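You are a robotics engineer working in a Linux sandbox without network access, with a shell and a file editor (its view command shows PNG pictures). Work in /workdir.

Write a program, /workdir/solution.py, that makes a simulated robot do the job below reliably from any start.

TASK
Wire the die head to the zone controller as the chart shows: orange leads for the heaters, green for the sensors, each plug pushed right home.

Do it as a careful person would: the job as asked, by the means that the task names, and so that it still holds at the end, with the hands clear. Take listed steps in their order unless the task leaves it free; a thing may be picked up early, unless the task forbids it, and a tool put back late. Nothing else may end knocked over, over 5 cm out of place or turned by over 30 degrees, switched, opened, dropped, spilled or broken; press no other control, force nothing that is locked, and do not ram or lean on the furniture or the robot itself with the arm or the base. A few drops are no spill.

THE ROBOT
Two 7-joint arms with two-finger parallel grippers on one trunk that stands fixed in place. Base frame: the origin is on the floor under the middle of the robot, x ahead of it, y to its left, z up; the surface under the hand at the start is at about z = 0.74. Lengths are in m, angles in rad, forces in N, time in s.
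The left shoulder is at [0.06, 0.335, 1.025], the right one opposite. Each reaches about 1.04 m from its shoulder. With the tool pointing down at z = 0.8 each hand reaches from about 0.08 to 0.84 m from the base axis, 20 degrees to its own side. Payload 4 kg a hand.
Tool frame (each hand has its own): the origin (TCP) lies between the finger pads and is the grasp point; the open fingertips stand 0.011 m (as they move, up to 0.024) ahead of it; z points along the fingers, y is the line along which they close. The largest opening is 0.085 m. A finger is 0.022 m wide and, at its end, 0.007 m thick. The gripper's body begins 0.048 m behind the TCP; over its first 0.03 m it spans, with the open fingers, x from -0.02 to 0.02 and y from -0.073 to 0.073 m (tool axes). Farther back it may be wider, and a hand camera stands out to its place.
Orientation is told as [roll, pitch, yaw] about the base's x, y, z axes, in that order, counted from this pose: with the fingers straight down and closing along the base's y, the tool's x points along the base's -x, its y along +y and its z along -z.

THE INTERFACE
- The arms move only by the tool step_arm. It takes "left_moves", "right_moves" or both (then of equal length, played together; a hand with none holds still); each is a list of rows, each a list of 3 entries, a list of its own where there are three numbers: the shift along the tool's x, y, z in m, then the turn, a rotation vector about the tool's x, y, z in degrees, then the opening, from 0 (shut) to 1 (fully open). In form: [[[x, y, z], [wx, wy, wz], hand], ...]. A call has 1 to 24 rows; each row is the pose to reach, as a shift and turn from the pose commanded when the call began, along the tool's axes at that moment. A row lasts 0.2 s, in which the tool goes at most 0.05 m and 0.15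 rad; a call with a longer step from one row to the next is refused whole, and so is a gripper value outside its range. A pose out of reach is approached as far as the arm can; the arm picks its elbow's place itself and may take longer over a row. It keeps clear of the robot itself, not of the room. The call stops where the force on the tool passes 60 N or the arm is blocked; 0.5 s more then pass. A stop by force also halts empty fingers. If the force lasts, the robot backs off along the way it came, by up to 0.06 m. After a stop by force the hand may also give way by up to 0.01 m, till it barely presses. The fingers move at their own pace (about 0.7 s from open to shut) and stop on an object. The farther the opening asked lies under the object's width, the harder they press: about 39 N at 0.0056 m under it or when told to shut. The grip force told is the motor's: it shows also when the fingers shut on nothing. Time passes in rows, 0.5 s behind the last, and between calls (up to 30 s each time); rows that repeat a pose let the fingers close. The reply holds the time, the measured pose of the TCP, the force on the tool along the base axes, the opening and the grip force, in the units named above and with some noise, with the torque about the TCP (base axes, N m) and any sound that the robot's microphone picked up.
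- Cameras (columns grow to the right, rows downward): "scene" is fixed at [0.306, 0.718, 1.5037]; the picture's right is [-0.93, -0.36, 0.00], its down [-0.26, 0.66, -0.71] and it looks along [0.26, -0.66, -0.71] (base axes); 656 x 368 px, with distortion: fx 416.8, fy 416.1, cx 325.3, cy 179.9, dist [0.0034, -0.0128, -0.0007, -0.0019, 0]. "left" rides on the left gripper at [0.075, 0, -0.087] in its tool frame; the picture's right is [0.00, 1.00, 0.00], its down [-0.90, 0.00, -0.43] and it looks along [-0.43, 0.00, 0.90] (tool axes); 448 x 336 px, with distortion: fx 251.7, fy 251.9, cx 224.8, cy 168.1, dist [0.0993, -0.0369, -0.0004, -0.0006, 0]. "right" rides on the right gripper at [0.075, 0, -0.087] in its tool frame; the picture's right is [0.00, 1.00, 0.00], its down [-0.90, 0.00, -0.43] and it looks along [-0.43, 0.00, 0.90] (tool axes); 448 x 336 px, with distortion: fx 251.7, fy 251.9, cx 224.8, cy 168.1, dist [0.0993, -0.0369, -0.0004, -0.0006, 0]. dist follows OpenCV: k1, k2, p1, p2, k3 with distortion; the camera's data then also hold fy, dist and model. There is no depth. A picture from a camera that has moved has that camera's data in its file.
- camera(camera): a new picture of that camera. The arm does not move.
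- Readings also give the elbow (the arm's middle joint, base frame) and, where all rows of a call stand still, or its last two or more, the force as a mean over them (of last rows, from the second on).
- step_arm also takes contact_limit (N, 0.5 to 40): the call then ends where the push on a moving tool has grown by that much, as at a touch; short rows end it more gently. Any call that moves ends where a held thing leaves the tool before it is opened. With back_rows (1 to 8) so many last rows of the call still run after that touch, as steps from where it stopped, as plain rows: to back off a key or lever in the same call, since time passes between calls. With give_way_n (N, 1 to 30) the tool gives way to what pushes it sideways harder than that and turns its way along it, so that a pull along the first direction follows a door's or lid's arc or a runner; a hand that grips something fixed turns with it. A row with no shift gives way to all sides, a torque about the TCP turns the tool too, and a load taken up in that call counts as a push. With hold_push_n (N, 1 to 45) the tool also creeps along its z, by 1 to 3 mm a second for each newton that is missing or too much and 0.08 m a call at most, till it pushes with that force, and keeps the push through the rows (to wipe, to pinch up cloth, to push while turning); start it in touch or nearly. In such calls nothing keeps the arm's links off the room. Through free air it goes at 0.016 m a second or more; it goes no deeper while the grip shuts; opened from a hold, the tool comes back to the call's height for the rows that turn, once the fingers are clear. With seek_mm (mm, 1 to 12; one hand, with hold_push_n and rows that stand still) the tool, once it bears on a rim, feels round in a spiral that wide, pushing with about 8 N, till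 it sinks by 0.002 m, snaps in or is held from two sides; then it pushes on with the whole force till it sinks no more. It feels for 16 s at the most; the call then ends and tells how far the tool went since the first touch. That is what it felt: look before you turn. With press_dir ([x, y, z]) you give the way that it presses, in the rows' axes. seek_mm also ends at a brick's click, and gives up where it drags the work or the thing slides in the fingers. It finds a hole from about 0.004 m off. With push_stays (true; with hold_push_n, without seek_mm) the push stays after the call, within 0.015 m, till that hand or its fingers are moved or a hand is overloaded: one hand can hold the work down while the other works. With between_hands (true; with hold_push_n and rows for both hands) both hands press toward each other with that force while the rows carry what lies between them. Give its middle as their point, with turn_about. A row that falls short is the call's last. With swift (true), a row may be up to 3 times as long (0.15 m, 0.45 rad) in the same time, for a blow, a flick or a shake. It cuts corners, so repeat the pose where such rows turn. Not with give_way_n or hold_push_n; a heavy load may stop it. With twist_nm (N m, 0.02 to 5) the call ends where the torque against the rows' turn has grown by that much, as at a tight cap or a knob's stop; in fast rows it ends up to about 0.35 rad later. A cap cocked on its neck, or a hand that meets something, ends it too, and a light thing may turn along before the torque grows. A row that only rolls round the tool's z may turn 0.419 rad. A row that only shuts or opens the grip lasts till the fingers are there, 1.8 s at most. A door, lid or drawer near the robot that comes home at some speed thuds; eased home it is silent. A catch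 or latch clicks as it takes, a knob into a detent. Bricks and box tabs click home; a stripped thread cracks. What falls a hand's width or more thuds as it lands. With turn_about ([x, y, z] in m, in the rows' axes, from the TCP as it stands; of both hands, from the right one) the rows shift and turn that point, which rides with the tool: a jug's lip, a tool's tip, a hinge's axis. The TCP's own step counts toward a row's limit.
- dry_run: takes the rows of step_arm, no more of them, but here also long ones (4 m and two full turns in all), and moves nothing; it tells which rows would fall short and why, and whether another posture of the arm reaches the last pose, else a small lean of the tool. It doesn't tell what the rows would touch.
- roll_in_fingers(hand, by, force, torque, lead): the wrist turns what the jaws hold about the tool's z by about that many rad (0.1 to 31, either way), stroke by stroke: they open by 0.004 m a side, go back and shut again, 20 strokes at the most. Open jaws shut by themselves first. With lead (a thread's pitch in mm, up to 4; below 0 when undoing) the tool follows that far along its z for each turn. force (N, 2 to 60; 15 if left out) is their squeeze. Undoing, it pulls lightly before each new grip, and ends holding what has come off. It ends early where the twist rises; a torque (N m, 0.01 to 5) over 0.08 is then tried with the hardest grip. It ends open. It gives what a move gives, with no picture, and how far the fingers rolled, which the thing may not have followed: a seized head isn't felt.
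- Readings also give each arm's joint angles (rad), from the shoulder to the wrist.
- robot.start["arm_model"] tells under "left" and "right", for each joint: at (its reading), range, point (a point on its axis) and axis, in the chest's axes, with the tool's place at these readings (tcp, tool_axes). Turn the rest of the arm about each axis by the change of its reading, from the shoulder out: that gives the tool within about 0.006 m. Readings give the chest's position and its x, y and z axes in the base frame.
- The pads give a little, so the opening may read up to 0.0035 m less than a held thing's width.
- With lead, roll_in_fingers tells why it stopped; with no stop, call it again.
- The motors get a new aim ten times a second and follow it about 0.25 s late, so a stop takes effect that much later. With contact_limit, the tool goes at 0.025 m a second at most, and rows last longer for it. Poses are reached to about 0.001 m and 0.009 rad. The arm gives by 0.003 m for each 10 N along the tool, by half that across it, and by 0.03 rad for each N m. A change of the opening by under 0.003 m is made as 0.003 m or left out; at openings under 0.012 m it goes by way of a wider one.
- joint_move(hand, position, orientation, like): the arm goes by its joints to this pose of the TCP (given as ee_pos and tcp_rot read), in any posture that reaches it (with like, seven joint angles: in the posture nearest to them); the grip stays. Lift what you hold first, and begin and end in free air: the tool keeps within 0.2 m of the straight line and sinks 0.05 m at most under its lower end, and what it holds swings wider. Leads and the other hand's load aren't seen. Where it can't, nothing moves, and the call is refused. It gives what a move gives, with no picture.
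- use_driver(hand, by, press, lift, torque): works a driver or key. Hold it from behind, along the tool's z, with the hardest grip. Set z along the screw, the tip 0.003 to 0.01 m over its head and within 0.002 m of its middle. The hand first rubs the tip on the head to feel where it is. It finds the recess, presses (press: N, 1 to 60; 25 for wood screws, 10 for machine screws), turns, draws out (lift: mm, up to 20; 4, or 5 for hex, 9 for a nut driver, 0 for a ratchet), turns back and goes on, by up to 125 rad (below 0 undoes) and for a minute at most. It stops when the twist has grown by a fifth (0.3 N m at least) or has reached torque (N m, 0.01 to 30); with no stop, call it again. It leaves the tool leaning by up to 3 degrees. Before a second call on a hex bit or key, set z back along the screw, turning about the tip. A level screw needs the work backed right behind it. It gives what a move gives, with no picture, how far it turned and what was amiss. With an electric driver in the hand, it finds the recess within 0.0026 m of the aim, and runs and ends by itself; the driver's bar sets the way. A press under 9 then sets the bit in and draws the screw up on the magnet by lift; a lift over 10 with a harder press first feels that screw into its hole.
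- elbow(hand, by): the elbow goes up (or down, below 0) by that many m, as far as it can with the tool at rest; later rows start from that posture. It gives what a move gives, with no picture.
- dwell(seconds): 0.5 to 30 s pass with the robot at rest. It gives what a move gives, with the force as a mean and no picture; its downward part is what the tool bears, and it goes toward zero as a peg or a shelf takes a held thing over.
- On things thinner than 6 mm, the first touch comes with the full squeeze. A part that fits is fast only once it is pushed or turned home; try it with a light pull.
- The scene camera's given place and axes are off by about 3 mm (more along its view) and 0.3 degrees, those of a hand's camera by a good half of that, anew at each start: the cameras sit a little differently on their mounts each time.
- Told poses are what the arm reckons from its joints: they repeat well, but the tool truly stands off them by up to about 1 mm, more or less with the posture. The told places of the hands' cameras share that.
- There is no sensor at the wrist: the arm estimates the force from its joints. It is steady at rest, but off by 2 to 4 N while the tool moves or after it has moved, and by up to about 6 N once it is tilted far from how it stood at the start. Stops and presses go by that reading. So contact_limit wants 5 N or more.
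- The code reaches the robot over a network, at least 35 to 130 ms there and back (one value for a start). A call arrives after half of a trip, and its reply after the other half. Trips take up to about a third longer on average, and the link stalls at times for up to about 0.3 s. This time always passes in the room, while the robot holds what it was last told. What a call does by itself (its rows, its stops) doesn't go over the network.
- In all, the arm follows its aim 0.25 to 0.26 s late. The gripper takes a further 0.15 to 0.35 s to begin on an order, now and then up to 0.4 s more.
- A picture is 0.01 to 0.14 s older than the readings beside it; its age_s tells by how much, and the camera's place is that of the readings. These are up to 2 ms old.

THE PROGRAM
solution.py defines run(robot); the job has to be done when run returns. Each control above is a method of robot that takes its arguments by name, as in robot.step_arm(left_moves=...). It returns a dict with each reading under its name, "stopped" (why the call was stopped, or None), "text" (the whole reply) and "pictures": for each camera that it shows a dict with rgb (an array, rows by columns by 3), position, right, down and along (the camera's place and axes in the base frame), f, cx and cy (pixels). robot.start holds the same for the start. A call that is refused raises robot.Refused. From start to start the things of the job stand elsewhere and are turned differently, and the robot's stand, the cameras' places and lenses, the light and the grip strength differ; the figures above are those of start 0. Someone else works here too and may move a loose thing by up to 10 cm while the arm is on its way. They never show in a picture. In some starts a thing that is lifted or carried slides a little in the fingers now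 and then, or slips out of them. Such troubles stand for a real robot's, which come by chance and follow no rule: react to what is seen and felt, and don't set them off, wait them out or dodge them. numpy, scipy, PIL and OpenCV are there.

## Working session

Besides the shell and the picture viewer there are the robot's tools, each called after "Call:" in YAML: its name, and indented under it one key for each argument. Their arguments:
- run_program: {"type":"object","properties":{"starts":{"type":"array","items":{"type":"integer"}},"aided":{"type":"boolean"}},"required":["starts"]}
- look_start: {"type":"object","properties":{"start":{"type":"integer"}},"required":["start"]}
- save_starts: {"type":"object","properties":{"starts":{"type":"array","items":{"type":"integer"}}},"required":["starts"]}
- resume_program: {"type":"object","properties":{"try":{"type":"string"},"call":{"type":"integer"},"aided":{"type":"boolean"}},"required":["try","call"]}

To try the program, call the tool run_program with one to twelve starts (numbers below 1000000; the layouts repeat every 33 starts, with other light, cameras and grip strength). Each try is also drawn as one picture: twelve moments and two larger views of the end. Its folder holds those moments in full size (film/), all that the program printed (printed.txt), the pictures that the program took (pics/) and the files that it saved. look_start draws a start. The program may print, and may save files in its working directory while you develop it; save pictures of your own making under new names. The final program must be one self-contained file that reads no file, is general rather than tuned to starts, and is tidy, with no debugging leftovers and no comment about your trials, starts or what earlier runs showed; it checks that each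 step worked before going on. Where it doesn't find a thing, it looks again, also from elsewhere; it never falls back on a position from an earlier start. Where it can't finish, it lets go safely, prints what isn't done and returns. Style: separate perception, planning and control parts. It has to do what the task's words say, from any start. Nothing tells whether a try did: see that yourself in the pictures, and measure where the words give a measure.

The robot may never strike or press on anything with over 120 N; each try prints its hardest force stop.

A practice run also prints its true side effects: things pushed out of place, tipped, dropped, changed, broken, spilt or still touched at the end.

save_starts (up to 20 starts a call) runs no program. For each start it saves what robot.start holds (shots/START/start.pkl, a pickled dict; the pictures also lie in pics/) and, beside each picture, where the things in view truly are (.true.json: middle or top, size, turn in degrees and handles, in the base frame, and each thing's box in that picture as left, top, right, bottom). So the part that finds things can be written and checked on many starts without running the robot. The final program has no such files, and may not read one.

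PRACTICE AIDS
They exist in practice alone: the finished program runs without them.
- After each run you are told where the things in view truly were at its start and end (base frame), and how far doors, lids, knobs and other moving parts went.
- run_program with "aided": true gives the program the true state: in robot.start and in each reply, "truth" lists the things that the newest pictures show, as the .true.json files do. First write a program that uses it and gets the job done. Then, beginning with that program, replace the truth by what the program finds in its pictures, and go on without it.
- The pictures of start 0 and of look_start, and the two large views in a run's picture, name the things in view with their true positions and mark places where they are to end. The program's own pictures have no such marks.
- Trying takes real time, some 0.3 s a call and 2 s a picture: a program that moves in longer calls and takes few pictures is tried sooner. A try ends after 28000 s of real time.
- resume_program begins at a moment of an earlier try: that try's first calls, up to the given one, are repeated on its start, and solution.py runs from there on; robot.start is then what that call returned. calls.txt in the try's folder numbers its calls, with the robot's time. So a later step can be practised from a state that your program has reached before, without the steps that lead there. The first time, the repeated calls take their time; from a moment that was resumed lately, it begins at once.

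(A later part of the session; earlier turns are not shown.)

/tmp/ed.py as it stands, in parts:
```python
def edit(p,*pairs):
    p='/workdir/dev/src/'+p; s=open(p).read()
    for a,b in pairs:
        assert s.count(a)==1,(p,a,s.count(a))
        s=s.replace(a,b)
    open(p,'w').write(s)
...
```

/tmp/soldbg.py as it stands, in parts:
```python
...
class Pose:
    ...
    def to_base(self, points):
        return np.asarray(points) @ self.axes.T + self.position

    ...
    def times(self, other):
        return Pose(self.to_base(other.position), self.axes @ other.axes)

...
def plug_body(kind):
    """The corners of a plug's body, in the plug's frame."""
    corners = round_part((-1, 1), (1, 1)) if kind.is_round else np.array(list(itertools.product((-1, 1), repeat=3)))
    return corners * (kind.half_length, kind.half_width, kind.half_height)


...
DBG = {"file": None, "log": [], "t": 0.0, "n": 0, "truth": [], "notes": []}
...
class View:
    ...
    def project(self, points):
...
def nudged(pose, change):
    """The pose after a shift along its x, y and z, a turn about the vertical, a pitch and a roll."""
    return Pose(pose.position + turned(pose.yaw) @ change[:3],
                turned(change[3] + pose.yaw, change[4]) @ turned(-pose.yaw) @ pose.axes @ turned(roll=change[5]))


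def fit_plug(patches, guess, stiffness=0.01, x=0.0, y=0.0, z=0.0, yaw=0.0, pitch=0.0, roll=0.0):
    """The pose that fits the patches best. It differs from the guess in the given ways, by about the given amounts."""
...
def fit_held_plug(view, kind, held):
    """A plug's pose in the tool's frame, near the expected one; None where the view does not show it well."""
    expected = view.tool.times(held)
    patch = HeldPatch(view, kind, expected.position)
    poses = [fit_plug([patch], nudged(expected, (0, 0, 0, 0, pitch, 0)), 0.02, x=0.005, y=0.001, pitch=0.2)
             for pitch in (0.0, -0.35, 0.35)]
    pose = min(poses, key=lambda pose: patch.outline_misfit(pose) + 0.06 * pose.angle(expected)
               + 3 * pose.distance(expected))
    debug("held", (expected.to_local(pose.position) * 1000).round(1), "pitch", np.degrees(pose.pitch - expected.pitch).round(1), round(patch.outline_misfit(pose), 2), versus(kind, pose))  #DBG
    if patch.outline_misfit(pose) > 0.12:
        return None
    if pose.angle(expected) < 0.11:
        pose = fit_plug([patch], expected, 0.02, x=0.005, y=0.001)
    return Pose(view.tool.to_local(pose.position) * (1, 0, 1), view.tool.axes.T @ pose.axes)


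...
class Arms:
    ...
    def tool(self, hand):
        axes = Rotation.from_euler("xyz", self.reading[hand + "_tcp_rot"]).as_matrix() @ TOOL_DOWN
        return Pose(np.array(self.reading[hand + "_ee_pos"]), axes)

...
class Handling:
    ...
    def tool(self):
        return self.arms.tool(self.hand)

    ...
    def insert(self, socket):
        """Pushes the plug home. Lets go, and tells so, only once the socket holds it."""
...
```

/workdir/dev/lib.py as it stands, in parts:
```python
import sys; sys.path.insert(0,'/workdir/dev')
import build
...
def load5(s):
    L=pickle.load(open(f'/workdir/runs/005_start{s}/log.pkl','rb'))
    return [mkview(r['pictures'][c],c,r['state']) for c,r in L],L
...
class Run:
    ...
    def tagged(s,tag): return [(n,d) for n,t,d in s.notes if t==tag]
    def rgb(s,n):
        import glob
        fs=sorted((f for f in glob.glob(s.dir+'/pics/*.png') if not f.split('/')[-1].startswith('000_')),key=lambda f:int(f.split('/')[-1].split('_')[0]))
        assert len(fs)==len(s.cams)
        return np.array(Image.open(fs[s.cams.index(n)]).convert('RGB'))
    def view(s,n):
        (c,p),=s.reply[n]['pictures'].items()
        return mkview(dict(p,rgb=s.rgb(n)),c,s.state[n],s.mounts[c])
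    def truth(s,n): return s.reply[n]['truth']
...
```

```bash
cd /workdir; python3 - <<'EOF'
import sys; sys.path.insert(0,'/tmp')
from ed import *
edit('30_plugs.py',
("""    poses = [fit_plug([patch], nudged(expected, (0, 0, 0, 0, pitch, 0)), 0.02, x=0.005, y=0.001, pitch=0.2)
             for pitch in (0.0, -0.35, 0.35)]
""","""    poses = [fit_plug([patch], nudged(expected, (slide, 0, 0, 0, pitch, 0)), 0.02, x=0.005, y=0.001, pitch=0.2)
             for slide, pitch in ((0.0, 0.0), (0.0, -0.35), (0.0, 0.35), (-0.008, 0.0))]
"""))
EOF
cat > /tmp/hd.py <<'EOF'
import sys; sys.path.insert(0,'/workdir/dev')
from lib import *
import soldbg,glob,re,io
ims=[]
for a in sys.argv[1:]:
  for d in sorted(glob.glob('/workdir/runs/'+a)):
    R=Run(d.split('/')[-1]); L={int(re.search(r'#(\d+)',l).group(1)):l for l in open(d+'/dbg.txt') if ' held ' in l}
    for n,(kind,held) in R.tagged('held'):
        l=L[n]; m=re.search(r'pitch (\S+) (\S+)',l); te=re.search(r'truth-est \[(.*?)\]',l)
        err=np.linalg.norm(np.array(te.group(1).split(),float)) if te else 0
        if float(m.group(2))>0.08 or err>4.5:
            v=R.view(n); soldbg.DBG['truth']=R.truth(n); f=io.StringIO(); soldbg.DBG['file']=f
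            h=fit_held_plug(v,kind,held)
            print(d[-11:],re.sub(' +',' ',l.strip())[5:],'=>',re.sub(' +',' ',f.getvalue().strip()[12:]))
            im=cv2.resize(v.rgb.astype(np.uint8),None,fx=2,fy=2)
            for p,col in ((held,(255,0,0)),(h,(255,255,0))):
                if p: cv2.polylines(im,[cv2.convexHull((v.project(v.tool.times(p).to_base(plug_body(kind)))*2).astype(np.int32))],True,col,1)
            im=im[150:560,330:570].copy(); cv2.putText(im,d[-2:]+' %d'%n,(3,14),0,.5,(255,255,0)); ims.append(im)
ims=ims[:14]; ims+=[ims[0]*0]*(-len(ims)%7)
Image.fromarray(np.vstack([np.hstack(ims[i:i+7]) for i in range(0,len(ims),7)])).save('v/a.png')
EOF
python3 /tmp/hd.py '020*' '019*' '015*' | cut -c1-220
```

```text
20_start106 #239] held [-0.1 -1.4 -0. ] pitch -2.9 0.02 truth-est [-38.3 211.6 -2.7] yaw 7 tilt 90 => [-0.1 -1.4 -0. ] pitch -2.9 0.02 truth-est [-38.3 211.6 -2.7] yaw 7 tilt 90
20_start106 #242] held [-0.7 -1.2 0. ] pitch -2.6 0.01 truth-est [ -47.1 151.9 -125.4] yaw 7 tilt 90 => [-0.7 -1.2 0. ] pitch -2.6 0.01 truth-est [ -47.1 151.9 -125.4] yaw 7 tilt 90
20_start106 #278] held [ 0.1 -1.2 -0. ] pitch -3.0 0.03 truth-est [-36.3 297.5 -2.6] yaw 6 tilt 90 => [ 0.1 -1.2 -0. ] pitch -3.0 0.03 truth-est [-36.3 297.5 -2.6] yaw 6 tilt 90
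20_start106 #281] held [-0.7 -0.9 0. ] pitch -2.6 0.02 truth-est [ -34.7 49.9 -124.6] yaw 55 tilt 90 => [-0.7 -0.9 0. ] pitch -2.6 0.02 truth-est [ -34.7 49.9 -124.6] yaw 55 tilt 90
020_start33 #338] held [ 2.7 -0.1 0. ] pitch 45.9 0.13 truth-est [-8.7 0.1 5.8] yaw -0 tilt 93 => [ 2.7 -0.1 0. ] pitch 45.9 0.13 truth-est [-8.7 0.1 5.8] yaw -0 tilt 93
020_start33 #340] held [-12.3 -0.4 -0.1] pitch 3.7 0.02 truth-est [ 5. 0.6 -2.8] yaw -0 tilt 94 => [-12.8 -0.5 -0.1] pitch 2.5 0.01 truth-est [ 5.6 0.7 -2.7] yaw -0 tilt 94
020_start33 #360] held [-2.1 -0.3 -0. ] pitch 45.7 0.16 truth-est [-6.3 0.3 2. ] yaw -0 tilt 97 => [-10.7 -0.4 -0.1] pitch 11.1 0.16 truth-est [ 2.2 0.3 -3.5] yaw -0 tilt 97
020_start33 #551] held [ 0.3 -0.1 0. ] pitch -2.5 0.02 truth-est [115.6 83. 48.1] yaw -25 tilt 90 => [ 0.3 -0.1 0. ] pitch -2.5 0.02 truth-est [115.6 83. 48.1] yaw -25 tilt 90
020_start33 #554] held [-0.7 -0.5 -0. ] pitch -2.8 0.02 truth-est [ 41.7 91.2 -77.3] yaw -0 tilt 90 => [-0.7 -0.5 -0. ] pitch -2.8 0.02 truth-est [ 41.7 91.2 -77.3] yaw -0 tilt 90
020_start33 #614] held [-0.7 -0.8 0. ] pitch -2.8 0.03 truth-est [-82.8 115.8 39. ] yaw 66 tilt 90 => [-0.7 -0.8 0. ] pitch -2.8 0.03 truth-est [-82.8 115.8 39. ] yaw 66 tilt 90
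020_start33 #617] held [-1.5 -0.3 -0. ] pitch -2.2 0.01 truth-est [ 41. 92. -79.2] yaw -0 tilt 90 => [-1.5 -0.3 -0. ] pitch -2.2 0.01 truth-est [ 41. 92. -79.2] yaw -0 tilt 90
020_start34 #417] held [ 0.2 -0. -0. ] pitch -3.0 0.03 truth-est [ 37. 194. 45.] yaw -29 tilt 90 => [ 0.2 -0. -0. ] pitch -3.0 0.03 truth-est [ 37. 194. 45.] yaw -29 tilt 90
020_start34 #420] held [-0.6 -1. 0. ] pitch -2.3 0.04 truth-est [ 38.5 93.2 -77.4] yaw 0 tilt 90 => [-0.6 -1. 0. ] pitch -2.3 0.04 truth-est [ 38.5 93.2 -77.4] yaw 0 tilt 90
020_start34 #455] held [-0. -0.4 -0. ] pitch -3.2 0.02 truth-est [-66. 274.9 39.4] yaw -8 tilt 90 => [-0. -0.4 -0. ] pitch -3.2 0.02 truth-est [-66. 274.9 39.4] yaw -8 tilt 90
020_start34 #458] held [-0.1 -0.9 -0. ] pitch -2.9 0.02 truth-est [ 41.6 93.3 -77. ] yaw -1 tilt 90 => [-0.1 -0.9 -0. ] pitch -2.9 0.02 truth-est [ 41.6 93.3 -77. ] yaw -1 tilt 90
020_start38 #610] held [-0.8 0.2 0. ] pitch -4.1 0.03 truth-est [-80.3 135.4 37.4] yaw 80 tilt 90 => [-0.8 0.2 0. ] pitch -4.1 0.03 truth-est [-80.3 135.4 37.4] yaw 80 tilt 90
020_start38 #613] held [-1.5 -1.4 0. ] pitch -3.4 0.02 truth-est [ 40.6 94. -76.6] yaw -0 tilt 90 => [-1.5 -1.4 0. ] pitch -3.4 0.02 truth-est [ 40.6 94. -76.6] yaw -0 tilt 90
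020_start38 #647] held [-0.4 0.3 0. ] pitch -3.6 0.03 truth-est [-175.4 164.1 32.1] yaw 88 tilt 90 => [-0.4 0.3 0. ] pitch -3.6 0.03 truth-est [-175.4 164.1 32.1] yaw 88 tilt 90
020_start38  #650] held [-0.8 -0.7 -0. ] pitch -1.0 0.01 truth-est [ 37. 94.7 -79.8] yaw 0 tilt 90 => [-0.8 -0.7 -0. ] pitch -1.0 0.01 truth-est [ 37. 94.7 -79.8] yaw 0 tilt 90
020_start41 #298] held [ 0.4 -1.3 -0. ] pitch 0.7 0.15 truth-est [ 0.2 1.4 -1. ] yaw -0 tilt 92 => [ 0.4 -1.3 -0. ] pitch 0.7 0.15 truth-est [ 0.2 1.4 -1. ] yaw -0 tilt 92
020_start41 #433] held [ 6.8 -0.9 0. ] pitch -5.9 0.02 truth-est [-9.4 0.9 0.6] yaw -1 tilt 81 => [ 6.8 -0.9 0. ] pitch -5.9 0.02 truth-est [-9.4 0.9 0.6] yaw -1 tilt 81
020_start41 #511] held [-0.2 -0.8 0. ] pitch -2.3 0.02 truth-est [ 33.3 157. 43.9] yaw 17 tilt 90 => [-0.2 -0.8 0. ] pitch -2.3 0.02 truth-est [ 33.3 157. 43.9] yaw 17 tilt 90
020_start41 #514] held [-0.8 -1.5 0. ] pitch -2.0 0.01 truth-est [ 37.1 95.4 -79.5] yaw 0 tilt 90 => [-0.8 -1.5 0. ] pitch -2.0 0.01 truth-est [ 37.1 95.4 -79.5] yaw 0 tilt 90
020_start41 #548] held [-0.5 -0.9 0. ] pitch -2.3 0.03 truth-est [ 35.3 243.4 44. ] yaw 17 tilt 90 => [-0.5 -0.9 0. ] pitch -2.3 0.03 truth-est [ 35.3 243.4 44. ] yaw 17 tilt 90
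020_start41 #551] held [ 0.1 -1.7 -0. ] pitch -2.6 0.02 truth-est [ 37.3 95.1 -77.1] yaw -2 tilt 89 => [ 0.1 -1.7 -0. ] pitch -2.6 0.02 truth-est [ 37.3 95.1 -77.1] yaw -2 tilt 89
020_start41 #586] held [-0.8 -1. -0. ] pitch 1.0 0.1 truth-est [ 0.2 0.9 -0.4] yaw -0 tilt 90 => [-0.8 -1. -0. ] pitch 1.0 0.1 truth-est [ 0.2 0.9 -0.4] yaw -0 tilt 90
020_start43 #509] held [-0.1 0.2 -0. ] pitch -2.6 0.02 truth-est [130.9 229.5 48.1] yaw 10 tilt 90 => [-0.1 0.2 -0. ] pitch -2.6 0.02 truth-est [130.9 229.5 48.1] yaw 10 tilt 90
020_start43 #512] held [-0.1 -0.4 -0. ] pitch -2.0 0.01 truth-est [ 34.5 93.1 -79.7] yaw 0 tilt 90 => [-0.1 -0.4 -0. ] pitch -2.0 0.01 truth-est [ 34.5 93.1 -79.7] yaw 0 tilt 90
020_start43 #546] held [ 0.4 -2.3 -0. ] pitch -3.9 0.03 truth-est [ 54.3 -250.4 46. ] yaw -70 tilt 90 => [ 0.4 -2.3 -0. ] pitch -3.9 0.03 truth-est [ 54.3 -250.4 46. ] yaw -70 tilt 90
020_start43 #549] held [ 0.6 -1.6 0. ] pitch -3.3 0.02 truth-est [ 35.4 94. -80.7] yaw 0 tilt 90 => [ 0.6 -1.6 0. ] pitch -3.3 0.02 truth-est [ 35.4 94. -80.7] yaw 0 tilt 90
020_start48 #483] held [ 3.6 -0.4 -0. ] pitch -18.8 0.01 truth-est [-4.1 -0.6 3.8] yaw -0 tilt 71 => [ 3.6 -0.4 -0. ] pitch -18.8 0.01 truth-est [-4.1 -0.6 3.8] yaw -0 tilt 71
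020_start48 #523] held [-0.7 -0.8 -0. ] pitch -3.2 0.03 truth-est [102.7 155.9 49.7] yaw 2 tilt 90 => [-0.7 -0.8 -0. ] pitch -3.2 0.03 truth-est [102.8 155.9 49.7] yaw 2 tilt 90
020_start48 #526] held [-0.1 -1. -0. ] pitch -2.0 0.01 truth-est [ 38.6 93.7 -77. ] yaw -0 tilt 90 => [-0.1 -1. -0. ] pitch -2.0 0.01 truth-est [ 38.6 93.7 -77. ] yaw -0 tilt 90
020_start48 #559] held [-0.9 -0.7 0. ] pitch -2.8 0.03 truth-est [ 83.1 251. 48.1] yaw 7 tilt 90 => [-0.9 -0.7 0. ] pitch -2.8 0.03 truth-est [ 83.1 251. 48.1] yaw 7 tilt 90
020_start48 #562] held [-0.3 -1.1 -0. ] pitch -2.6 0.02 truth-est [ 39.3 93.7 -77.4] yaw 0 tilt 90 => [-0.3 -1.1 -0. ] pitch -2.6 0.02 truth-est [ 39.3 93.7 -77.4] yaw 0 tilt 90
020_start48 #582] held [ 0.3 -1.2 0. ] pitch 1.9 0.16 truth-est [ 3.8 93.3 2. ] yaw -1 tilt 90 => [ 0.3 -1.2 0. ] pitch 1.9 0.16 truth-est [ 3.8 93.3 2. ] yaw -1 tilt 90
020_start51 #123] held [0. 0.6 0. ] pitch 0.6 0.14 truth-est [ 3.8 -0.3 -1.5] yaw 0 tilt 94 => [0. 0.6 0. ] pitch 0.6 0.14 truth-est [ 3.8 -0.3 -1.5] yaw 0 tilt 94
020_start51 #222] held [3.2 0.7 0. ] pitch 8.6 0.15 truth-est [-0.3 -0.3 -1.4] yaw 0 tilt 94 => [3.2 0.7 0. ] pitch 8.6 0.15 truth-est [-0.3 -0.3 -1.4] yaw 0 tilt 94
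020_start51 #413] held [-1.6 -0.3 0. ] pitch -2.3 0.04 truth-est [-51.1 118.7 40.2] yaw 38 tilt 90 => [-1.6 -0.3 0. ] pitch -2.3 0.04 truth-est [-51.1 118.7 40.2] yaw 38 tilt 90
020_start51 #476] held [-1. -0.8 -0. ] pitch -3.1 0.03 truth-est [-138. 152.5 34.8] yaw 69 tilt 90 => [-1. -0.8 -0. ] pitch -3.1 0.03 truth-est [-138. 152.5 34.8] yaw 69 tilt 90
020_start51 #479] held [-1.3 0.6 -0. ] pitch -3.3 0.02 truth-est [ 44.3 90.1 -79.7] yaw -0 tilt 90 => [-1.3 0.6 -0. ] pitch -3.3 0.02 truth-est [ 44.3 90.1 -79.7] yaw -0 tilt 90
020_start68 #63] held [-0.8 0.7 0. ] pitch -3.1 0.02 truth-est [ 4.4 -1.1 2.3] yaw -0 tilt 90 => [-0.8 0.7 0. ] pitch -3.1 0.02 truth-est [ 4.4 -1.1 2.3] yaw -0 tilt 90
020_start68 #66] held [-0.3 0.1 0. ] pitch -2.2 0.01 truth-est [ 3.5 -0.8 2.8] yaw 1 tilt 90 => [-0.3 0.1 0. ] pitch -2.2 0.01 truth-est [ 3.5 -0.8 2.8] yaw 1 tilt 90
020_start68 #528] held [-1.4 -0.5 0. ] pitch -3.9 0.03 truth-est [-101.5 158.8 38.2] yaw 67 tilt 90 => [-1.5 -0.5 0. ] pitch -3.9 0.03 truth-est [-101.4 158.8 38.3] yaw 67 tilt 90
020_start68 #531] held [-1.5 0.4 0. ] pitch -2.7 0.01 truth-est [ 41.3 90.3 -75.6] yaw 0 tilt 90 => [-1.5 0.4 0. ] pitch -2.7 0.01 truth-est [ 41.3 90.3 -75.6] yaw 0 tilt 90
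020_start69 #314] held [ 0.3 -0.8 -0. ] pitch -2.1 0.16 truth-est [-2. 0.7 1.5] yaw 5 tilt 84 => [ 0.3 -0.8 -0. ] pitch -2.1 0.16 truth-est [-2. 0.7 1.5] yaw 5 tilt 84
020_start69 #501] held [ 0.1 0. -0. ] pitch -1.6 0.02 truth-est [105.4 115.3 46.5] yaw -40 tilt 90 => [ 0.1 0. -0. ] pitch -1.6 0.02 truth-est [105.4 115.3 46.5] yaw -40 tilt 90
020_start69 #504] held [-0.6 -0.5 0. ] pitch -3.5 0.02 truth-est [ 42.3 92. -78.4] yaw -0 tilt 90 => [-0.6 -0.5 0. ] pitch -3.5 0.02 truth-est [ 42.3 92. -78.4] yaw -0 tilt 90
020_start69 #567] held [-0.6 0.5 0. ] pitch -3.3 0.03 truth-est [-137.9 150.9 35.6] yaw 64 tilt 90 => [-0.6 0.5 0. ] pitch -3.3 0.03 truth-est [-137.9 150.9 35.6] yaw 64 tilt 90
020_start69 #570] held [-1.3 -0.8 0. ] pitch -2.7 0.01 truth-est [ 37.6 94.9 -78.5] yaw -6 tilt 90 => [-1.3 -0.8 0. ] pitch -2.7 0.01 truth-est [ 37.6 94.9 -78.5] yaw -6 tilt 90
020_start75 #339] held [-0.8 0. -0. ] pitch -2.1 0.02 truth-est [-49.3 236.3 41.2] yaw 19 tilt 90 => [-0.8 0. -0. ] pitch -2.1 0.02 truth-est [-49.3 236.3 41.2] yaw 19 tilt 90
020_start75 #342] held [-0.2 0.3 0. ] pitch -2.3 0.01 truth-est [ 37.5 184.2 -78.5] yaw 0 tilt 90 => [-0.2 0.3 0. ] pitch -2.3 0.01 truth-est [ 37.5 184.2 -78.5] yaw 0 tilt 90
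020_start75 #376] held [-1.4 -0.3 0. ] pitch -2.5 0.03 truth-est [-45.8 322.4 41. ] yaw 19 tilt 90 => [-1.4 -0.3 0. ] pitch -2.5 0.03 truth-est [-45.8 322.4 41. ] yaw 19 tilt 90
020_start75 #379] held [-0.3 0.4 0. ] pitch -2.9 0.02 truth-est [ 41.1 92.1 -76. ] yaw 0 tilt 90 => [-0.3 0.4 0. ] pitch -2.9 0.02 truth-est [ 41.1 92.1 -76. ] yaw 0 tilt 90
020_start77 #556] held [-0.5 1.8 -0. ] pitch -2.9 0.02 truth-est [-19.6 125. 41.9] yaw 55 tilt 90 => [-0.5 1.8 -0. ] pitch -2.9 0.02 truth-est [-19.6 125. 41.9] yaw 55 tilt 90
020_start77 #562] held [1.2 2.2 0. ] pitch -3.2 0.01 truth-est [ 37.8 89.6 -76.4] yaw 0 tilt 90 => [1.2 2.2 0. ] pitch -3.2 0.01 truth-est [ 37.8 89.6 -76.4] yaw 0 tilt 90
020_start77 #598] held [ 0. 1.6 -0. ] pitch -2.2 0.03 truth-est [-130.9 150.5 37.8] yaw 70 tilt 90 => [ 0. 1.6 -0. ] pitch -2.2 0.03 truth-est [-130.9 150.5 37.8] yaw 70 tilt 90
020_start77 #601] held [ 1. 2.6 -0. ] pitch -0.9 0.01 truth-est [ 35.3 87.8 -78.8] yaw 0 tilt 90 => [ 1. 2.6 -0. ] pitch -0.9 0.01 truth-est [ 35.3 87.8 -78.8] yaw 0 tilt 90
019_start36 #482] held [-0.4 1.8 0. ] pitch -0.9 0.02 truth-est [104.9 109.5 43.9] yaw -34 tilt 90 => [-0.4 1.8 0. ] pitch -0.9 0.02 truth-est [104.9 109.5 43.9] yaw -34 tilt 90
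019_start36 #485] held [-1.4 1. 0. ] pitch -2.8 0.02 truth-est [ 41.3 88.3 -78.8] yaw -4 tilt 90 => [-1.4 1. 0. ] pitch -2.8 0.02 truth-est [ 41.3 88.3 -78.8] yaw -4 tilt 90
019_start36 #545] held [-1.4 1.1 -0. ] pitch -3.5 0.03 truth-est [-105.1 125.9 35.8] yaw 63 tilt 90 => [-1.4 1.1 -0. ] pitch -3.5 0.03 truth-est [-105.1 125.9 35.8] yaw 63 tilt 90
019_start36 #548] held [0.8 1.4 0. ] pitch -2.4 0.02 truth-est [ 39.4 88.5 -78.7] yaw 0 tilt 90 => [0.8 1.4 0. ] pitch -2.4 0.02 truth-est [ 39.4 88.5 -78.7] yaw 0 tilt 90
019_start37 #524] held [-1.5 -1.2 0. ] pitch -3.9 0.03 truth-est [-90.3 140. 37.4] yaw 17 tilt 90 => [-1.5 -1.2 0. ] pitch -3.9 0.03 truth-est [-90.3 140. 37.4] yaw 17 tilt 90
019_start37 #527] held [-0.7 -1.7 -0. ] pitch -3.6 0.02 truth-est [ 42.6 95.2 -77.9] yaw -0 tilt 90 => [-0.7 -1.7 -0. ] pitch -3.6 0.02 truth-est [ 42.6 95.2 -77.9] yaw -0 tilt 90
019_start42 #157] held [0.3 0.7 0. ] pitch -2.0 0.17 truth-est [-1.9 -0.8 1.9] yaw -0 tilt 83 => [0.3 0.7 0. ] pitch -2.0 0.17 truth-est [-1.9 -0.8 1.9] yaw -0 tilt 83
019_start42 #310] held [-0.2 1.7 -0. ] pitch -2.3 0.01 truth-est [-195.8 240.6 -132.3] yaw 1 tilt 90 => [-0.2 1.7 -0. ] pitch -2.3 0.01 truth-est [-195.8 240.6 -132.3] yaw 1 tilt 90
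019_start42 #406] held [2.8 1. 0. ] pitch 6.3 0.15 truth-est [ 0.4 -1. -0.4] yaw -0 tilt 93 => [2.8 1. 0. ] pitch 6.3 0.15 truth-est [ 0.4 -1. -0.4] yaw -0 tilt 93
019_start42 #520] held [1. 0.9 0. ] pitch -1.4 0.1 truth-est [ 1.1 -1.4 -0.3] yaw -0 tilt 90 => [1. 0.9 0. ] pitch -1.5 0.1 truth-est [ 1.2 -1.4 -0.3] yaw -0 tilt 90
019_start42 #647] held [-0.2 0.7 -0. ] pitch 2.2 0.15 truth-est [ 1.9 -0.9 -0.7] yaw -0 tilt 93 => [-0.2 0.7 -0. ] pitch 2.2 0.15 truth-est [ 1.9 -0.9 -0.7] yaw -0 tilt 93
019_start44  #857] held [0.1 0.2 0. ] pitch -2.1 0.02 truth-est [-212.2 174.8 35.5] yaw 63 tilt 90 => [0.1 0.2 0. ] pitch -2.1 0.02 truth-est [-212.2 174.8 35.5] yaw 63 tilt 90
019_start44  #860] held [-0. -0.5 0. ] pitch -0.2 0.05 truth-est [ 32.4 92.2 -80.7] yaw -0 tilt 90 => [-0. -0.5 0. ] pitch -0.2 0.05 truth-est [ 32.4 92.2 -80.7] yaw -0 tilt 90
019_start44  #880] held [ 0.1 -0.4 0. ] pitch 0.6 0.18 truth-est [ 4.8 92.7 1.1] yaw -0 tilt 90 => [ 0.1 -0.4 0. ] pitch 0.6 0.18 truth-est [ 4.8 92.7 1.1] yaw -0 tilt 90
019_start44  #919] held [-1.2 0.7 -0. ] pitch -3.4 0.03 truth-est [-228.2 174.3 29.8] yaw 75 tilt 90 => [-1.2 0.7 -0. ] pitch -3.4 0.03 truth-est [-228.2 174.3 29.8] yaw 75 tilt 90
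019_start44  #922] held [-0.3 -0.1 -0. ] pitch -2.6 0.02 truth-est [ 36.6 182.8 -76.9] yaw 5 tilt 90 => [-0.3 -0.1 -0. ] pitch -2.6 0.02 truth-est [ 36.6 182.8 -76.9] yaw 5 tilt 90
019_start45 #458] held [-0.3 -1.1 0. ] pitch -2.1 0.03 truth-est [105.4 93.5 47. ] yaw -28 tilt 90 => [-0.3 -1.1 0. ] pitch -2.1 0.03 truth-est [105.4 93.5 47. ] yaw -28 tilt 90
019_start45 #461] held [-0.3 -1.3 0. ] pitch -1.9 0.01 truth-est [ 38.3 93.1 -77.6] yaw -0 tilt 90 => [-0.3 -1.3 0. ] pitch -1.9 0.01 truth-est [ 38.3 93.1 -77.6] yaw -0 tilt 90
019_start45 #523] held [-0.4 -0.6 0. ] pitch -2.9 0.03 truth-est [-105.7 138.3 37.9] yaw 61 tilt 90 => [-0.4 -0.6 0. ] pitch -2.9 0.03 truth-est [-105.7 138.3 37.9] yaw 61 tilt 90
019_start45 #526] held [-1.6 -1. 0. ] pitch -2.5 0.01 truth-est [ 38.7 94. -78.5] yaw 0 tilt 90 => [-1.6 -1. 0. ] pitch -2.5 0.01 truth-est [ 38.7 94. -78.5] yaw 0 tilt 90
019_start46 #437] held [-1.3 -0.1 -0. ] pitch -3.0 0.02 truth-est [ 40.8 172.8 44.7] yaw -6 tilt 90 => [-1.3 -0.1 -0. ] pitch -3.0 0.02 truth-est [ 40.8 172.8 44.7] yaw -6 tilt 90
019_start46 #440] held [-0.5 -0.2 -0. ] pitch -2.7 0.01 truth-est [ 38.9 91.7 -78.2] yaw 0 tilt 90 => [-0.5 -0.2 -0. ] pitch -2.7 0.01 truth-est [ 38.9 91.7 -78.2] yaw 0 tilt 90
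019_start46 #475] held [-1.1 -0.4 0. ] pitch -3.0 0.02 truth-est [-21.9 255.8 41.5] yaw -8 tilt 90 => [-1.1 -0.4 0. ] pitch -3.0 0.02 truth-est [-21.9 255.8 41.5] yaw -8 tilt 90
019_start46 #478] held [-1.1 -0.2 0. ] pitch -0.6 0.01 truth-est [ 33.1 92.5 -79.2] yaw 0 tilt 90 => [-1.1 -0.2 0. ] pitch -0.6 0.01 truth-est [ 33.1 92.5 -79.2] yaw 0 tilt 90
019_start46 #499] held [ 2.3 -0.3 0. ] pitch 6.5 0.15 truth-est [ 2.6 92.3 0.3] yaw 0 tilt 90 => [ 2.3 -0.3 0. ] pitch 6.5 0.15 truth-est [ 2.6 92.3 0.3] yaw 0 tilt 90
019_start47 #438] held [0. 0. 0.] pitch -3.1 0.03 truth-est [ 153. -160.2 51.6] yaw -50 tilt 90 => [0. 0. 0.] pitch -3.1 0.03 truth-est [ 153. -160.2 51.6] yaw -50 tilt 90
019_start47 #441] held [-1.1 0.5 0. ] pitch -3.1 0.01 truth-est [ 37.2 91.5 -79.3] yaw -0 tilt 90 => [-1.1 0.5 0. ] pitch -3.1 0.01 truth-est [ 37.2 91.5 -79.3] yaw -0 tilt 90
019_start47 #473] held [-0.8 -0.5 0. ] pitch -2.9 0.02 truth-est [ 98. -197.7 48.2] yaw -55 tilt 90 => [-0.8 -0.5 0. ] pitch -2.9 0.02 truth-est [ 98. -197.7 48.2] yaw -55 tilt 90
< truncated lines 87-90 >
...3.1 0.03 truth-est [-234.5 348.1 -13. ] yaw 22 tilt 90
019_start49 #273] held [-0.1 -0.4 0. ] pitch -3.2 0.05 truth-est [-103.1 36.9 -129.1] yaw -3 tilt 90 => [-0.1 -0.4 0. ] pitch -3.2 0.05 truth-est [-103.1 36.9 -129.1] yaw -3 tilt 90
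019_start50 #455] held [-0.2 -0.8 0. ] pitch -3.3 0.02 truth-est [135.3 84.7 51.1] yaw -19 tilt 90 => [-0.2 -0.8 0. ] pitch -3.3 0.02 truth-est [135.3 84.7 51.1] yaw -19 tilt 90
019_start50 #458] held [-0.3 -1.2 -0. ] pitch -2.3 0.01 truth-est [ 36.4 93.9 -78.1] yaw -0 tilt 90 => [-0.3 -1.2 -0. ] pitch -2.3 0.01 truth-est [ 36.4 93.9 -78.1] yaw -0 tilt 90
019_start50 #493] held [ 0.7 -1.2 -0. ] pitch -3.2 0.02 truth-est [134.3 0.9 50.9] yaw -19 tilt 90 => [ 0.7 -1.2 -0. ] pitch -3.2 0.02 truth-est [134.3 0.9 50.9] yaw -19 tilt 90
019_start50 #499] held [-0.5 -1. 0. ] pitch -2.9 0.01 truth-est [ 39.6 95. -77.9] yaw -0 tilt 90 => [-0.5 -1. 0. ] pitch -2.9 0.01 truth-est [ 39.6 95. -77.9] yaw -0 tilt 90
019_start72 #102] held [ 1.9 1.2 -0. ] pitch -3.6 0.02 truth-est [-2.3 -2.9 2.7] yaw -0 tilt 88 => [ 1.9 1.2 -0. ] pitch -3.6 0.02 truth-est [-2.3 -2.9 2.7] yaw -0 tilt 88
019_start72 #135] held [0.4 1.3 0. ] pitch 0.7 0.15 truth-est [-2.9 -2.6 3.2] yaw 0 tilt 88 => [0.4 1.3 0. ] pitch 0.7 0.15 truth-est [-2.9 -2.6 3.2] yaw 0 tilt 88
019_start72 #377] held [-1. 0.9 0. ] pitch -1.0 0.03 truth-est [ 3.9 -2.4 0.9] yaw -0 tilt 91 => [-1. 0.9 0. ] pitch -1.0 0.03 truth-est [ 3.9 -2.4 0.9] yaw -0 tilt 91
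019_start72 #539] held [-0.8 1.8 -0. ] pitch -3.0 0.03 truth-est [ 4.3 162.9 44.2] yaw -2 tilt 90 => [-0.8 1.8 -0. ] pitch -3.0 0.03 truth-est [ 4.3 162.9 44.2] yaw -2 tilt 90
019_start72 #542] held [-0.7 1.6 -0. ] pitch -2.2 0.01 truth-est [ 39.6 88.9 -79.6] yaw -0 tilt 90 => [-0.7 1.6 -0. ] pitch -2.2 0.01 truth-est [ 39.6 88.9 -79.6] yaw -0 tilt 90
019_start72 #579] held [-0.7 1.6 0. ] pitch -2.9 0.03 truth-est [-70.6 251.8 40.4] yaw -0 tilt 90 => [-0.7 1.6 0. ] pitch -2.9 0.03 truth-est [-70.6 251.8 40.4] yaw -0 tilt 90
019_start72 #582] held [-0.4 1.4 0. ] pitch -2.6 0.01 truth-est [ 38.8 89.7 -74.8] yaw -0 tilt 90 => [-0.4 1.4 0. ] pitch -2.6 0.01 truth-est [ 38.8 89.7 -74.8] yaw -0 tilt 90
019_start73 #356] held [-1. 0.9 0. ] pitch -3.5 0.03 truth-est [ 46.7 149.4 45.6] yaw -0 tilt 90 => [-1. 0.9 0. ] pitch -3.5 0.03 truth-est [ 46.7 149.4 45.6] yaw -0 tilt 90
019_start73 #359] held [-0.2 1. 0. ] pitch -2.8 0.01 truth-est [ 41.2 90. -78.4] yaw -0 tilt 90 => [-0.2 1. 0. ] pitch -2.8 0.01 truth-est [ 41.2 90. -78.4] yaw -0 tilt 90
019_start73 #393] held [-0.6 0.8 -0. ] pitch -3.4 0.03 truth-est [ 46.3 235.1 45.5] yaw -0 tilt 90 => [-0.6 0.8 -0. ] pitch -3.4 0.03 truth-est [ 46.3 235.1 45.5] yaw -0 tilt 90
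019_start73 #396] held [ 0.5 0.7 -0. ] pitch -2.6 0.02 truth-est [ -17.4 55.5 -120.4] yaw 34 tilt 87 => [ 0.5 0.7 -0. ] pitch -2.6 0.02 truth-est [ -17.4 55.5 -120.4] yaw 34 tilt 87
019_start85 #497] held [-0.1 1.5 0. ] pitch -3.5 0.03 truth-est [117.4 142.2 50.3] yaw -2 tilt 90 => [-0.1 1.5 0. ] pitch -3.5 0.03 truth-est [117.4 142.2 50.3] yaw -2 tilt 90
019_start85 #500] held [-1.2 1.6 -0. ] pitch -3.1 0.01 truth-est [ 38.1 88.4 -78.6] yaw 0 tilt 90 => [-1.2 1.6 -0. ] pitch -3.1 0.01 truth-est [ 38.1 88.4 -78.6] yaw 0 tilt 90
019_start85 #532] held [-1.2 2.3 0. ] pitch -2.8 0.03 truth-est [ 62.6 244.2 46.2] yaw 8 tilt 90 => [-1.2 2.3 0. ] pitch -2.8 0.03 truth-est [ 62.6 244.2 46.2] yaw 8 tilt 90
019_start85 #535] held [ 0.2 1.7 -0. ] pitch -3.0 0.01 truth-est [ 38.5 88.7 -80.6] yaw 0 tilt 90 => [ 0.2 1.7 -0. ] pitch -3.0 0.01 truth-est [ 38.5 88.7 -80.6] yaw 0 tilt 90
/015_start0 #103] held [-1.9 0.3 0. ] pitch 3.1 0.13 truth-est [ 3. -1. -1.] yaw 0 tilt 97 => [-1.9 0.3 0. ] pitch 3.1 0.13 truth-est [ 3. -1. -1.] yaw 0 tilt 97
/015_start0 #294] held [-0.5 1. 0. ] pitch -3.1 0.02 truth-est [153.4 163.8 52.1] yaw -25 tilt 90 => [-0.5 1. 0. ] pitch -3.1 0.02 truth-est [153.4 163.8 52.1] yaw -25 tilt 90
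/015_start0 #297] held [-1.1 0.3 -0. ] pitch -3.4 0.01 truth-est [ 39.3 90.8 -76.6] yaw 0 tilt 90 => [-1.1 0.3 -0. ] pitch -3.4 0.01 truth-est [ 39.3 90.8 -76.6] yaw 0 tilt 90
/015_start0 #356] held [-1. 0.2 -0. ] pitch -3.8 0.02 truth-est [-180.4 193.9 31.7] yaw 66 tilt 90 => [-1. 0.2 -0. ] pitch -3.8 0.02 truth-est [-180.4 193.9 31.7] yaw 66 tilt 90
/015_start0 #359] held [-0.6 0.7 0. ] pitch -2.7 0.01 truth-est [ 39.7 182.3 -77.4] yaw 0 tilt 90 => [-0.6 0.7 0. ] pitch -2.7 0.01 truth-est [ 39.7 182.3 -77.4] yaw 0 tilt 90
/015_start1 62] held [ 0.2 -2.2 -0. ] pitch 1.1 0.15 truth-est [ 1.9 3.1 -0.6] yaw 1 tilt 95 => [ 0.2 -2.2 -0. ] pitch 1.1 0.15 truth-est [ 1.9 3.1 -0.6] yaw 1 tilt 95
/015_start1 #172] held [ 4.2 -1.7 -0. ] pitch 2.8 0.03 truth-est [-5.1 3.2 0.7] yaw 2 tilt 90 => [ 4.2 -1.7 -0. ] pitch 2.8 0.03 truth-est [-5.1 3.2 0.7] yaw 2 tilt 90
/015_start1 #178] held [ 1.2 -2.1 0. ] pitch 1.3 0.02 truth-est [-5.4 2.7 0.3] yaw 1 tilt 90 => [ 1.2 -2.1 0. ] pitch 1.3 0.02 truth-est [-5.4 2.7 0.3] yaw 1 tilt 90
/015_start1 #428] held [-0.6 -1.7 0. ] pitch -2.4 0.02 truth-est [ 39.3 196.7 45.1] yaw -29 tilt 90 => [-0.6 -1.7 0. ] pitch -2.4 0.02 truth-est [ 39.3 196.7 45.1] yaw -29 tilt 90
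/015_start1 #431] held [ 1.3 -1.9 -0. ] pitch -2.2 0.03 truth-est [ 36.2 96.1 -77.6] yaw 0 tilt 90 => [ 1.3 -1.9 -0. ] pitch -2.2 0.03 truth-est [ 36.2 96.1 -77.6] yaw 0 tilt 90
/015_start1 #464] held [ 0. -2.1 0. ] pitch -3.3 0.02 truth-est [-62.5 279.4 39.9] yaw -8 tilt 90 => [ 0. -2.1 0. ] pitch -3.3 0.02 truth-est [-62.5 279.4 39.9] yaw -8 tilt 90
/015_start1 #467] held [ 0.1 -2.7 0. ] pitch -3.4 0.01 truth-est [ 43.1 95.9 -80.4] yaw -0 tilt 90 => [ 0.1 -2.7 0. ] pitch -3.4 0.01 truth-est [ 43.1 95.9 -80.4] yaw -0 tilt 90
015_start10 #308] held [-0.3 -1.3 0. ] pitch -3.2 0.02 truth-est [ 35.9 251.1 1.5] yaw 30 tilt 88 => [-0.3 -1.3 0. ] pitch -3.2 0.02 truth-est [ 35.9 251.1 1.5] yaw 30 tilt 88
015_start10 #311] held [-0.6 -1.3 -0. ] pitch -2.5 0.01 truth-est [ 40.2 185.8 -77.2] yaw -0 tilt 91 => [-0.6 -1.3 -0. ] pitch -2.5 0.01 truth-est [ 40.2 185.8 -77.2] yaw -0 tilt 91
015_start10 #373] held [-1.8 0.4 0. ] pitch -3.6 0.01 truth-est [ 45.6 90.7 -78.6] yaw -1 tilt 90 => [-1.8 0.4 0. ] pitch -3.6 0.01 truth-est [ 45.6 90.7 -78.6] yaw -1 tilt 90
015_start11 #434] held [ 2.8 -0. 0. ] pitch -22.9 0.27 truth-est [ 8. -1.3 3.2] yaw -7 tilt 90 => [ 2.8 -0. 0. ] pitch -22.9 0.27 truth-est [ 8. -1.3 3.2] yaw -7 tilt 90
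015_start11 #440] held [ 4. -0.2 0. ] pitch -15.8 0.23 truth-est [ 7.7 -1.3 1.6] yaw -7 tilt 90 => [ 4. -0.2 0. ] pitch -15.8 0.23 truth-est [ 7.7 -1.3 1.6] yaw -7 tilt 90
015_start11 #455] held [2.2 1.2 0. ] pitch 12.4 0.29 truth-est [-1.3 -1.4 11.5] yaw -0 tilt 171 => [2.2 1.2 0. ] pitch 12.4 0.29 truth-est [-1.3 -1.4 11.5] yaw -0 tilt 171
015_start11 #458] held [ 0. -0. -0.] pitch -0.6 0.28 truth-est [-1.4 -0.7 10.4] yaw -0 tilt 172 => [ 0. -0. -0.] pitch -0.6 0.28 truth-est [-1.4 -0.7 10.4] yaw -0 tilt 172
015_start11 #466] held [ 2.2 -0. 0. ] pitch -27.0 0.24 truth-est [-8.1 0.2 7.7] yaw -0 tilt 172 => [ 2.2 -0. 0. ] pitch -27.0 0.24 truth-est [-8.1 0.2 7.7] yaw -0 tilt 172
015_start11 #548] held [-1.4 0.1 0. ] pitch -2.9 0.03 truth-est [-76.8 147. 38.9] yaw 51 tilt 90 => [-1.4 0.1 0. ] pitch -2.9 0.03 truth-est [-76.8 147. 38.9] yaw 51 tilt 90
015_start11 #551] held [-0.8 -0.9 0. ] pitch -2.6 0.02 truth-est [ 31.1 -101.7 -121.7] yaw -39 tilt 90 => [-0.8 -0.9 0. ] pitch -2.6 0.02 truth-est [ 31.1 -101.7 -121.7] yaw -39 tilt 90
015_start11 #585] held [-1. -0.4 0. ] pitch -2.6 0.03 truth-est [-16.5 182.3 42.1] yaw 52 tilt 90 => [-1. -0.4 0. ] pitch -2.6 0.03 truth-est [-16.5 182.3 42.1] yaw 52 tilt 90
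015_start11 #588] held [-0.4 -1.2 -0. ] pitch -2.9 0.02 truth-est [ 40. -89.9 -77.3] yaw 0 tilt 90 => [-0.4 -1.2 -0. ] pitch -2.9 0.02 truth-est [ 40. -89.9 -77.3] yaw 0 tilt 90
015_start12 #257] held [-0.1 -0.7 0. ] pitch -2.4 0.02 truth-est [146.6 174.1 50.3] yaw -28 tilt 90 => [-0.1 -0.7 0. ] pitch -2.3 0.02 truth-est [146.7 174.1 50. ] yaw -28 tilt 90
015_start12 #260] held [-0. -0.9 -0. ] pitch -2.7 0.01 truth-est [ 40.6 92.3 -77.4] yaw -1 tilt 90 => [-0. -0.9 -0. ] pitch -2.7 0.01 truth-est [ 40.6 92.3 -77.4] yaw -1 tilt 90
015_start12 #320] held [-0.2 -0.3 -0. ] pitch -3.0 0.03 truth-est [-193.2 171.1 34.1] yaw 64 tilt 90 => [-0.2 -0.3 -0. ] pitch -3.0 0.03 truth-est [-193.2 171.1 34.1] yaw 64 tilt 90
015_start12 #323] held [-0.8 -0.6 0. ] pitch -2.6 0.01 truth-est [ 38.7 185.9 -77.6] yaw 0 tilt 90 => [-0.8 -0.6 0. ] pitch -2.6 0.01 truth-est [ 38.7 185.9 -77.6] yaw 0 tilt 90
015_start15 #409] held [-0.3 0.2 -0. ] pitch -3.3 0.03 truth-est [101.3 154. 49.8] yaw 2 tilt 90 => [-0.3 0.2 -0. ] pitch -3.3 0.03 truth-est [101.3 154. 49.8] yaw 2 tilt 90
015_start15 #412] held [-1.1 -0.1 -0. ] pitch -3.1 0.01 truth-est [ 38.1 91. -77.7] yaw 0 tilt 90 => [-1.1 -0.1 -0. ] pitch -3.1 0.01 truth-est [ 38.1 91. -77.7] yaw 0 tilt 90
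015_start15 #446] held [-0.8 0.3 0. ] pitch -2.7 0.03 truth-est [ 73.9 250.6 47.5] yaw 9 tilt 90 => [-0.8 0.3 0. ] pitch -2.7 0.03 truth-est [ 73.9 250.6 47.5] yaw 9 tilt 90
015_start15 #449] held [-0.3 0.2 0. ] pitch -3.0 0.01 truth-est [ 41.8 91.4 -79.1] yaw -0 tilt 90 => [-0.3 0.2 0. ] pitch -3.0 0.01 truth-est [ 41.8 91.4 -79.1] yaw -0 tilt 90
015_start16 #65] held [2.5 1. 0. ] pitch 7.1 0.15 truth-est [-0. -1.1 0.5] yaw 0 tilt 92 => [2.5 1. 0. ] pitch 7.1 0.15 truth-est [-0. -1.1 0.5] yaw 0 tilt 92
015_start16 #425] held [ 0.7 -0.7 -0. ] pitch -22.7 0.21 truth-est [12.9 -0.9 6.1] yaw -11 tilt 91 => [ 0.7 -0.7 -0. ] pitch -22.7 0.21 truth-est [12.9 -0.9 6.1] yaw -11 tilt 91
015_start16 #456] held [ 0. -2. 0.] pitch -33.8 0.03 truth-est [14.5 3.8 10.5] yaw 11 tilt 90 => [ 0. -2. 0.] pitch -33.8 0.03 truth-est [14.5 3.8 10.5] yaw 11 tilt 90
015_start16 #548] held [ 4.1 0.8 -0. ] pitch -14.1 0.19 truth-est [3.6 0.5 2.6] yaw 1 tilt 91 => [ 4.1 0.8 -0. ] pitch -14.1 0.19 truth-est [3.6 0.5 2.6] yaw 1 tilt 91
015_start16  #705] held [-1. 1.7 0. ] pitch -2.9 0.03 truth-est [ 23. 241.2 44.9] yaw 18 tilt 90 => [-1. 1.7 0. ] pitch -2.9 0.03 truth-est [ 23. 241.2 44.9] yaw 18 tilt 90
015_start16  #708] held [0.3 1.3 0. ] pitch -2.9 0.02 truth-est [ 36.4 183.3 -75.4] yaw -4 tilt 90 => [0.3 1.3 0. ] pitch -2.9 0.02 truth-est [ 36.4 183.3 -75.4] yaw -4 tilt 90
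015_start16  #742] held [-2.8 1.2 -0. ] pitch -3.5 0.03 truth-est [ 22.1 326.5 45.1] yaw 19 tilt 90 => [-2.8 1.2 -0. ] pitch -3.5 0.03 truth-est [ 22.1 326.5 45.1] yaw 19 tilt 90
015_start16  #745] held [0.4 0.7 0. ] pitch -3.5 0.05 truth-est [ 39.6 89.3 -76.7] yaw 4 tilt 90 => [0.4 0.7 0. ] pitch -3.5 0.05 truth-est [ 39.6 89.3 -76.7] yaw 4 tilt 90
015_start17 #89] held [-1. -0.8 -0. ] pitch 3.2 0.13 truth-est [ 3.5 0.3 -0.6] yaw -0 tilt 96 => [-1. -0.8 -0. ] pitch 3.2 0.13 truth-est [ 3.5 0.3 -0.6] yaw -0 tilt 96
015_start17 #106] held [ 0.1 -0.9 0. ] pitch 1.0 0.16 truth-est [ 3.6 0.5 -1.4] yaw 0 tilt 95 => [ 0.1 -0.9 0. ] pitch 1.0 0.16 truth-est [ 3.6 0.5 -1.4] yaw 0 tilt 95
015_start17 #181] held [ 1.7 -0.9 0. ] pitch 7.4 0.15 truth-est [-0.3 0.5 0.2] yaw 0 tilt 93 => [ 1.7 -0.9 0. ] pitch 7.4 0.15 truth-est [-0.3 0.5 0.2] yaw 0 tilt 93
015_start17 #500] held [ 0. 0.1 -0. ] pitch -2.6 0.03 truth-est [192.7 54.7 52.1] yaw -0 tilt 90 => [ 0. 0.1 -0. ] pitch -2.6 0.03 truth-est [192.7 54.7 52.1] yaw -0 tilt 90
015_start17 #506] held [ 0.1 -0. 0. ] pitch -2.2 0.05 truth-est [ 37.4 91.7 -77.3] yaw -0 tilt 90 => [ 0.1 -0. 0. ] pitch -2.2 0.05 truth-est [ 37.4 91.7 -77.3] yaw -0 tilt 90
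015_start17 #539] held [-0.2 0.5 -0. ] pitch -2.3 0.03 truth-est [ 33.1 109.1 44.6] yaw 41 tilt 90 => [-0.2 0.5 -0. ] pitch -2.3 0.03 truth-est [ 33.1 109.1 44.6] yaw 41 tilt 90
015_start17 #545] held [ 0.2 -0.4 0. ] pitch -2.7 0.01 truth-est [ 37.5 93.1 -76.9] yaw 1 tilt 90 => [ 0.2 -0.4 0. ] pitch -2.7 0.01 truth-est [ 37.5 93.1 -76.9] yaw 1 tilt 90
015_start35 #97] held [-0.4 1. 0. ] pitch 2.3 0.15 truth-est [ 1.2 -0.9 0.8] yaw 0 tilt 94 => [-0.4 1. 0. ] pitch 2.3 0.15 truth-est [ 1.2 -0.9 0.8] yaw 0 tilt 94
015_start35 #457] held [-0.3 1.3 -0. ] pitch -2.6 0.03 truth-est [ 98.7 108.8 47.2] yaw -24 tilt 90 => [-0.3 1.3 -0. ] pitch -2.6 0.03 truth-est [ 98.7 108.8 47.2] yaw -24 tilt 90
015_start35 #460] held [-1.3 1. 0. ] pitch -3.0 0.02 truth-est [ 40.7 89.5 -79.2] yaw -0 tilt 90 => [-1.3 1. 0. ] pitch -3.0 0.02 truth-est [ 40.7 89.5 -79.2] yaw -0 tilt 90
015_start35 #519] held [-1.2 -0. -0. ] pitch -3.2 0.03 truth-est [-79.4 122.4 38.4] yaw 62 tilt 90 => [-1.2 -0. -0. ] pitch -3.2 0.03 truth-est [-79.4 122.4 38.4] yaw 62 tilt 90
015_start35 #522] held [-0.4 1.3 0. ] pitch -2.7 0.01 truth-est [ 40. 90.3 -78.7] yaw 0 tilt 90 => [-0.4 1.3 0. ] pitch -2.7 0.01 truth-est [ 40. 90.3 -78.7] yaw 0 tilt 90
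015_start39 #107] held [ 0.2 -0.5 0. ] pitch 0.0 0.16 truth-est [ 2.3 0.8 -0.7] yaw 0 tilt 93 => [ 0.2 -0.5 0. ] pitch 0.0 0.16 truth-est [ 2.3 0.8 -0.7] yaw 0 tilt 93
015_start39 #635] held [-1.1 0.8 0. ] pitch -2.7 0.02 truth-est [ 7.6 164.8 42.8] yaw -9 tilt 90 => [-1.1 0.8 0. ] pitch -2.7 0.02 truth-est [ 7.6 164.8 42.8] yaw -9 tilt 90
015_start39 #638] held [-0.5 0.8 -0. ] pitch -1.6 0.01 truth-est [ 36.7 91.6 -79.3] yaw -5 tilt 90 => [-0.5 0.8 -0. ] pitch -1.6 0.01 truth-est [ 36.7 91.6 -79.3] yaw -5 tilt 90
015_start39 #671] held [-1.2 0.8 0. ] pitch -2.8 0.03 truth-est [-70.5 253.4 39. ] yaw -6 tilt 90 => [-1.2 0.8 0. ] pitch -2.8 0.03 truth-est [-70.5 253.4 39. ] yaw -6 tilt 90
015_start39 #674] held [-1.3 0.6 -0. ] pitch -2.7 0.01 truth-est [ 41.7 91. -78.9] yaw -0 tilt 90 => [-1.3 0.6 -0. ] pitch -2.7 0.01 truth-est [ 41.7 91. -78.9] yaw -0 tilt 90
015_start40 #413] held [-0.3 -0.9 -0. ] pitch -3.1 0.02 truth-est [ 44.6 152.8 45.2] yaw -0 tilt 90 => [-0.3 -0.9 -0. ] pitch -3.1 0.02 truth-est [ 44.6 152.8 45.2] yaw -0 tilt 90
015_start40 #416] held [-1. -1.4 -0. ] pitch -3.2 0.01 truth-est [ 40. 94.9 -77.3] yaw 0 tilt 90 => [-1. -1.4 -0. ] pitch -3.2 0.01 truth-est [ 40. 94.9 -77.3] yaw 0 tilt 90
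015_start40 #448] held [-0.3 -1.3 -0. ] pitch -2.9 0.02 truth-est [ 43.6 239.8 45. ] yaw 0 tilt 90 => [-0.3 -1.3 -0. ] pitch -2.9 0.02 truth-est [ 43.6 239.8 45. ] yaw 0 tilt 90
015_start40 #451] held [-0.4 -1.6 -0. ] pitch -2.3 0.02 truth-est [ 40. 94.7 -75.8] yaw -0 tilt 90 => [-0.4 -1.6 -0. ] pitch -2.3 0.02 truth-est [ 40. 94.7 -75.8] yaw -0 tilt 90
015_start52 #434] held [-0.3 1.3 -0. ] pitch -3.2 0.03 truth-est [117.7 141.7 48.6] yaw -2 tilt 90 => [-0.3 1.3 -0. ] pitch -3.2 0.03 truth-est [117.7 141.7 48.6] yaw -2 tilt 90
015_start52 #437] held [-0.4 1. -0. ] pitch -2.1 0.01 truth-est [ 38.6 88.4 -80.2] yaw 0 tilt 90 => [-0.4 1. -0. ] pitch -2.1 0.01 truth-est [ 38.6 88.4 -80.2] yaw 0 tilt 90
015_start52 #476] held [-0.7 1.3 0. ] pitch -3.0 0.03 truth-est [ 79.3 239.8 46.2] yaw 4 tilt 90 => [-0.7 1.3 0. ] pitch -3.0 0.03 truth-est [ 79.3 239.8 46.2] yaw 4 tilt 90
015_start52 #479] held [-0.4 1.6 0. ] pitch -2.8 0.01 truth-est [ 37.1 88.5 -79.2] yaw -0 tilt 90 => [-0.3 1.6 0. ] pitch -2.7 0.01 truth-est [ 37. 88.5 -79.3] yaw -0 tilt 90
```

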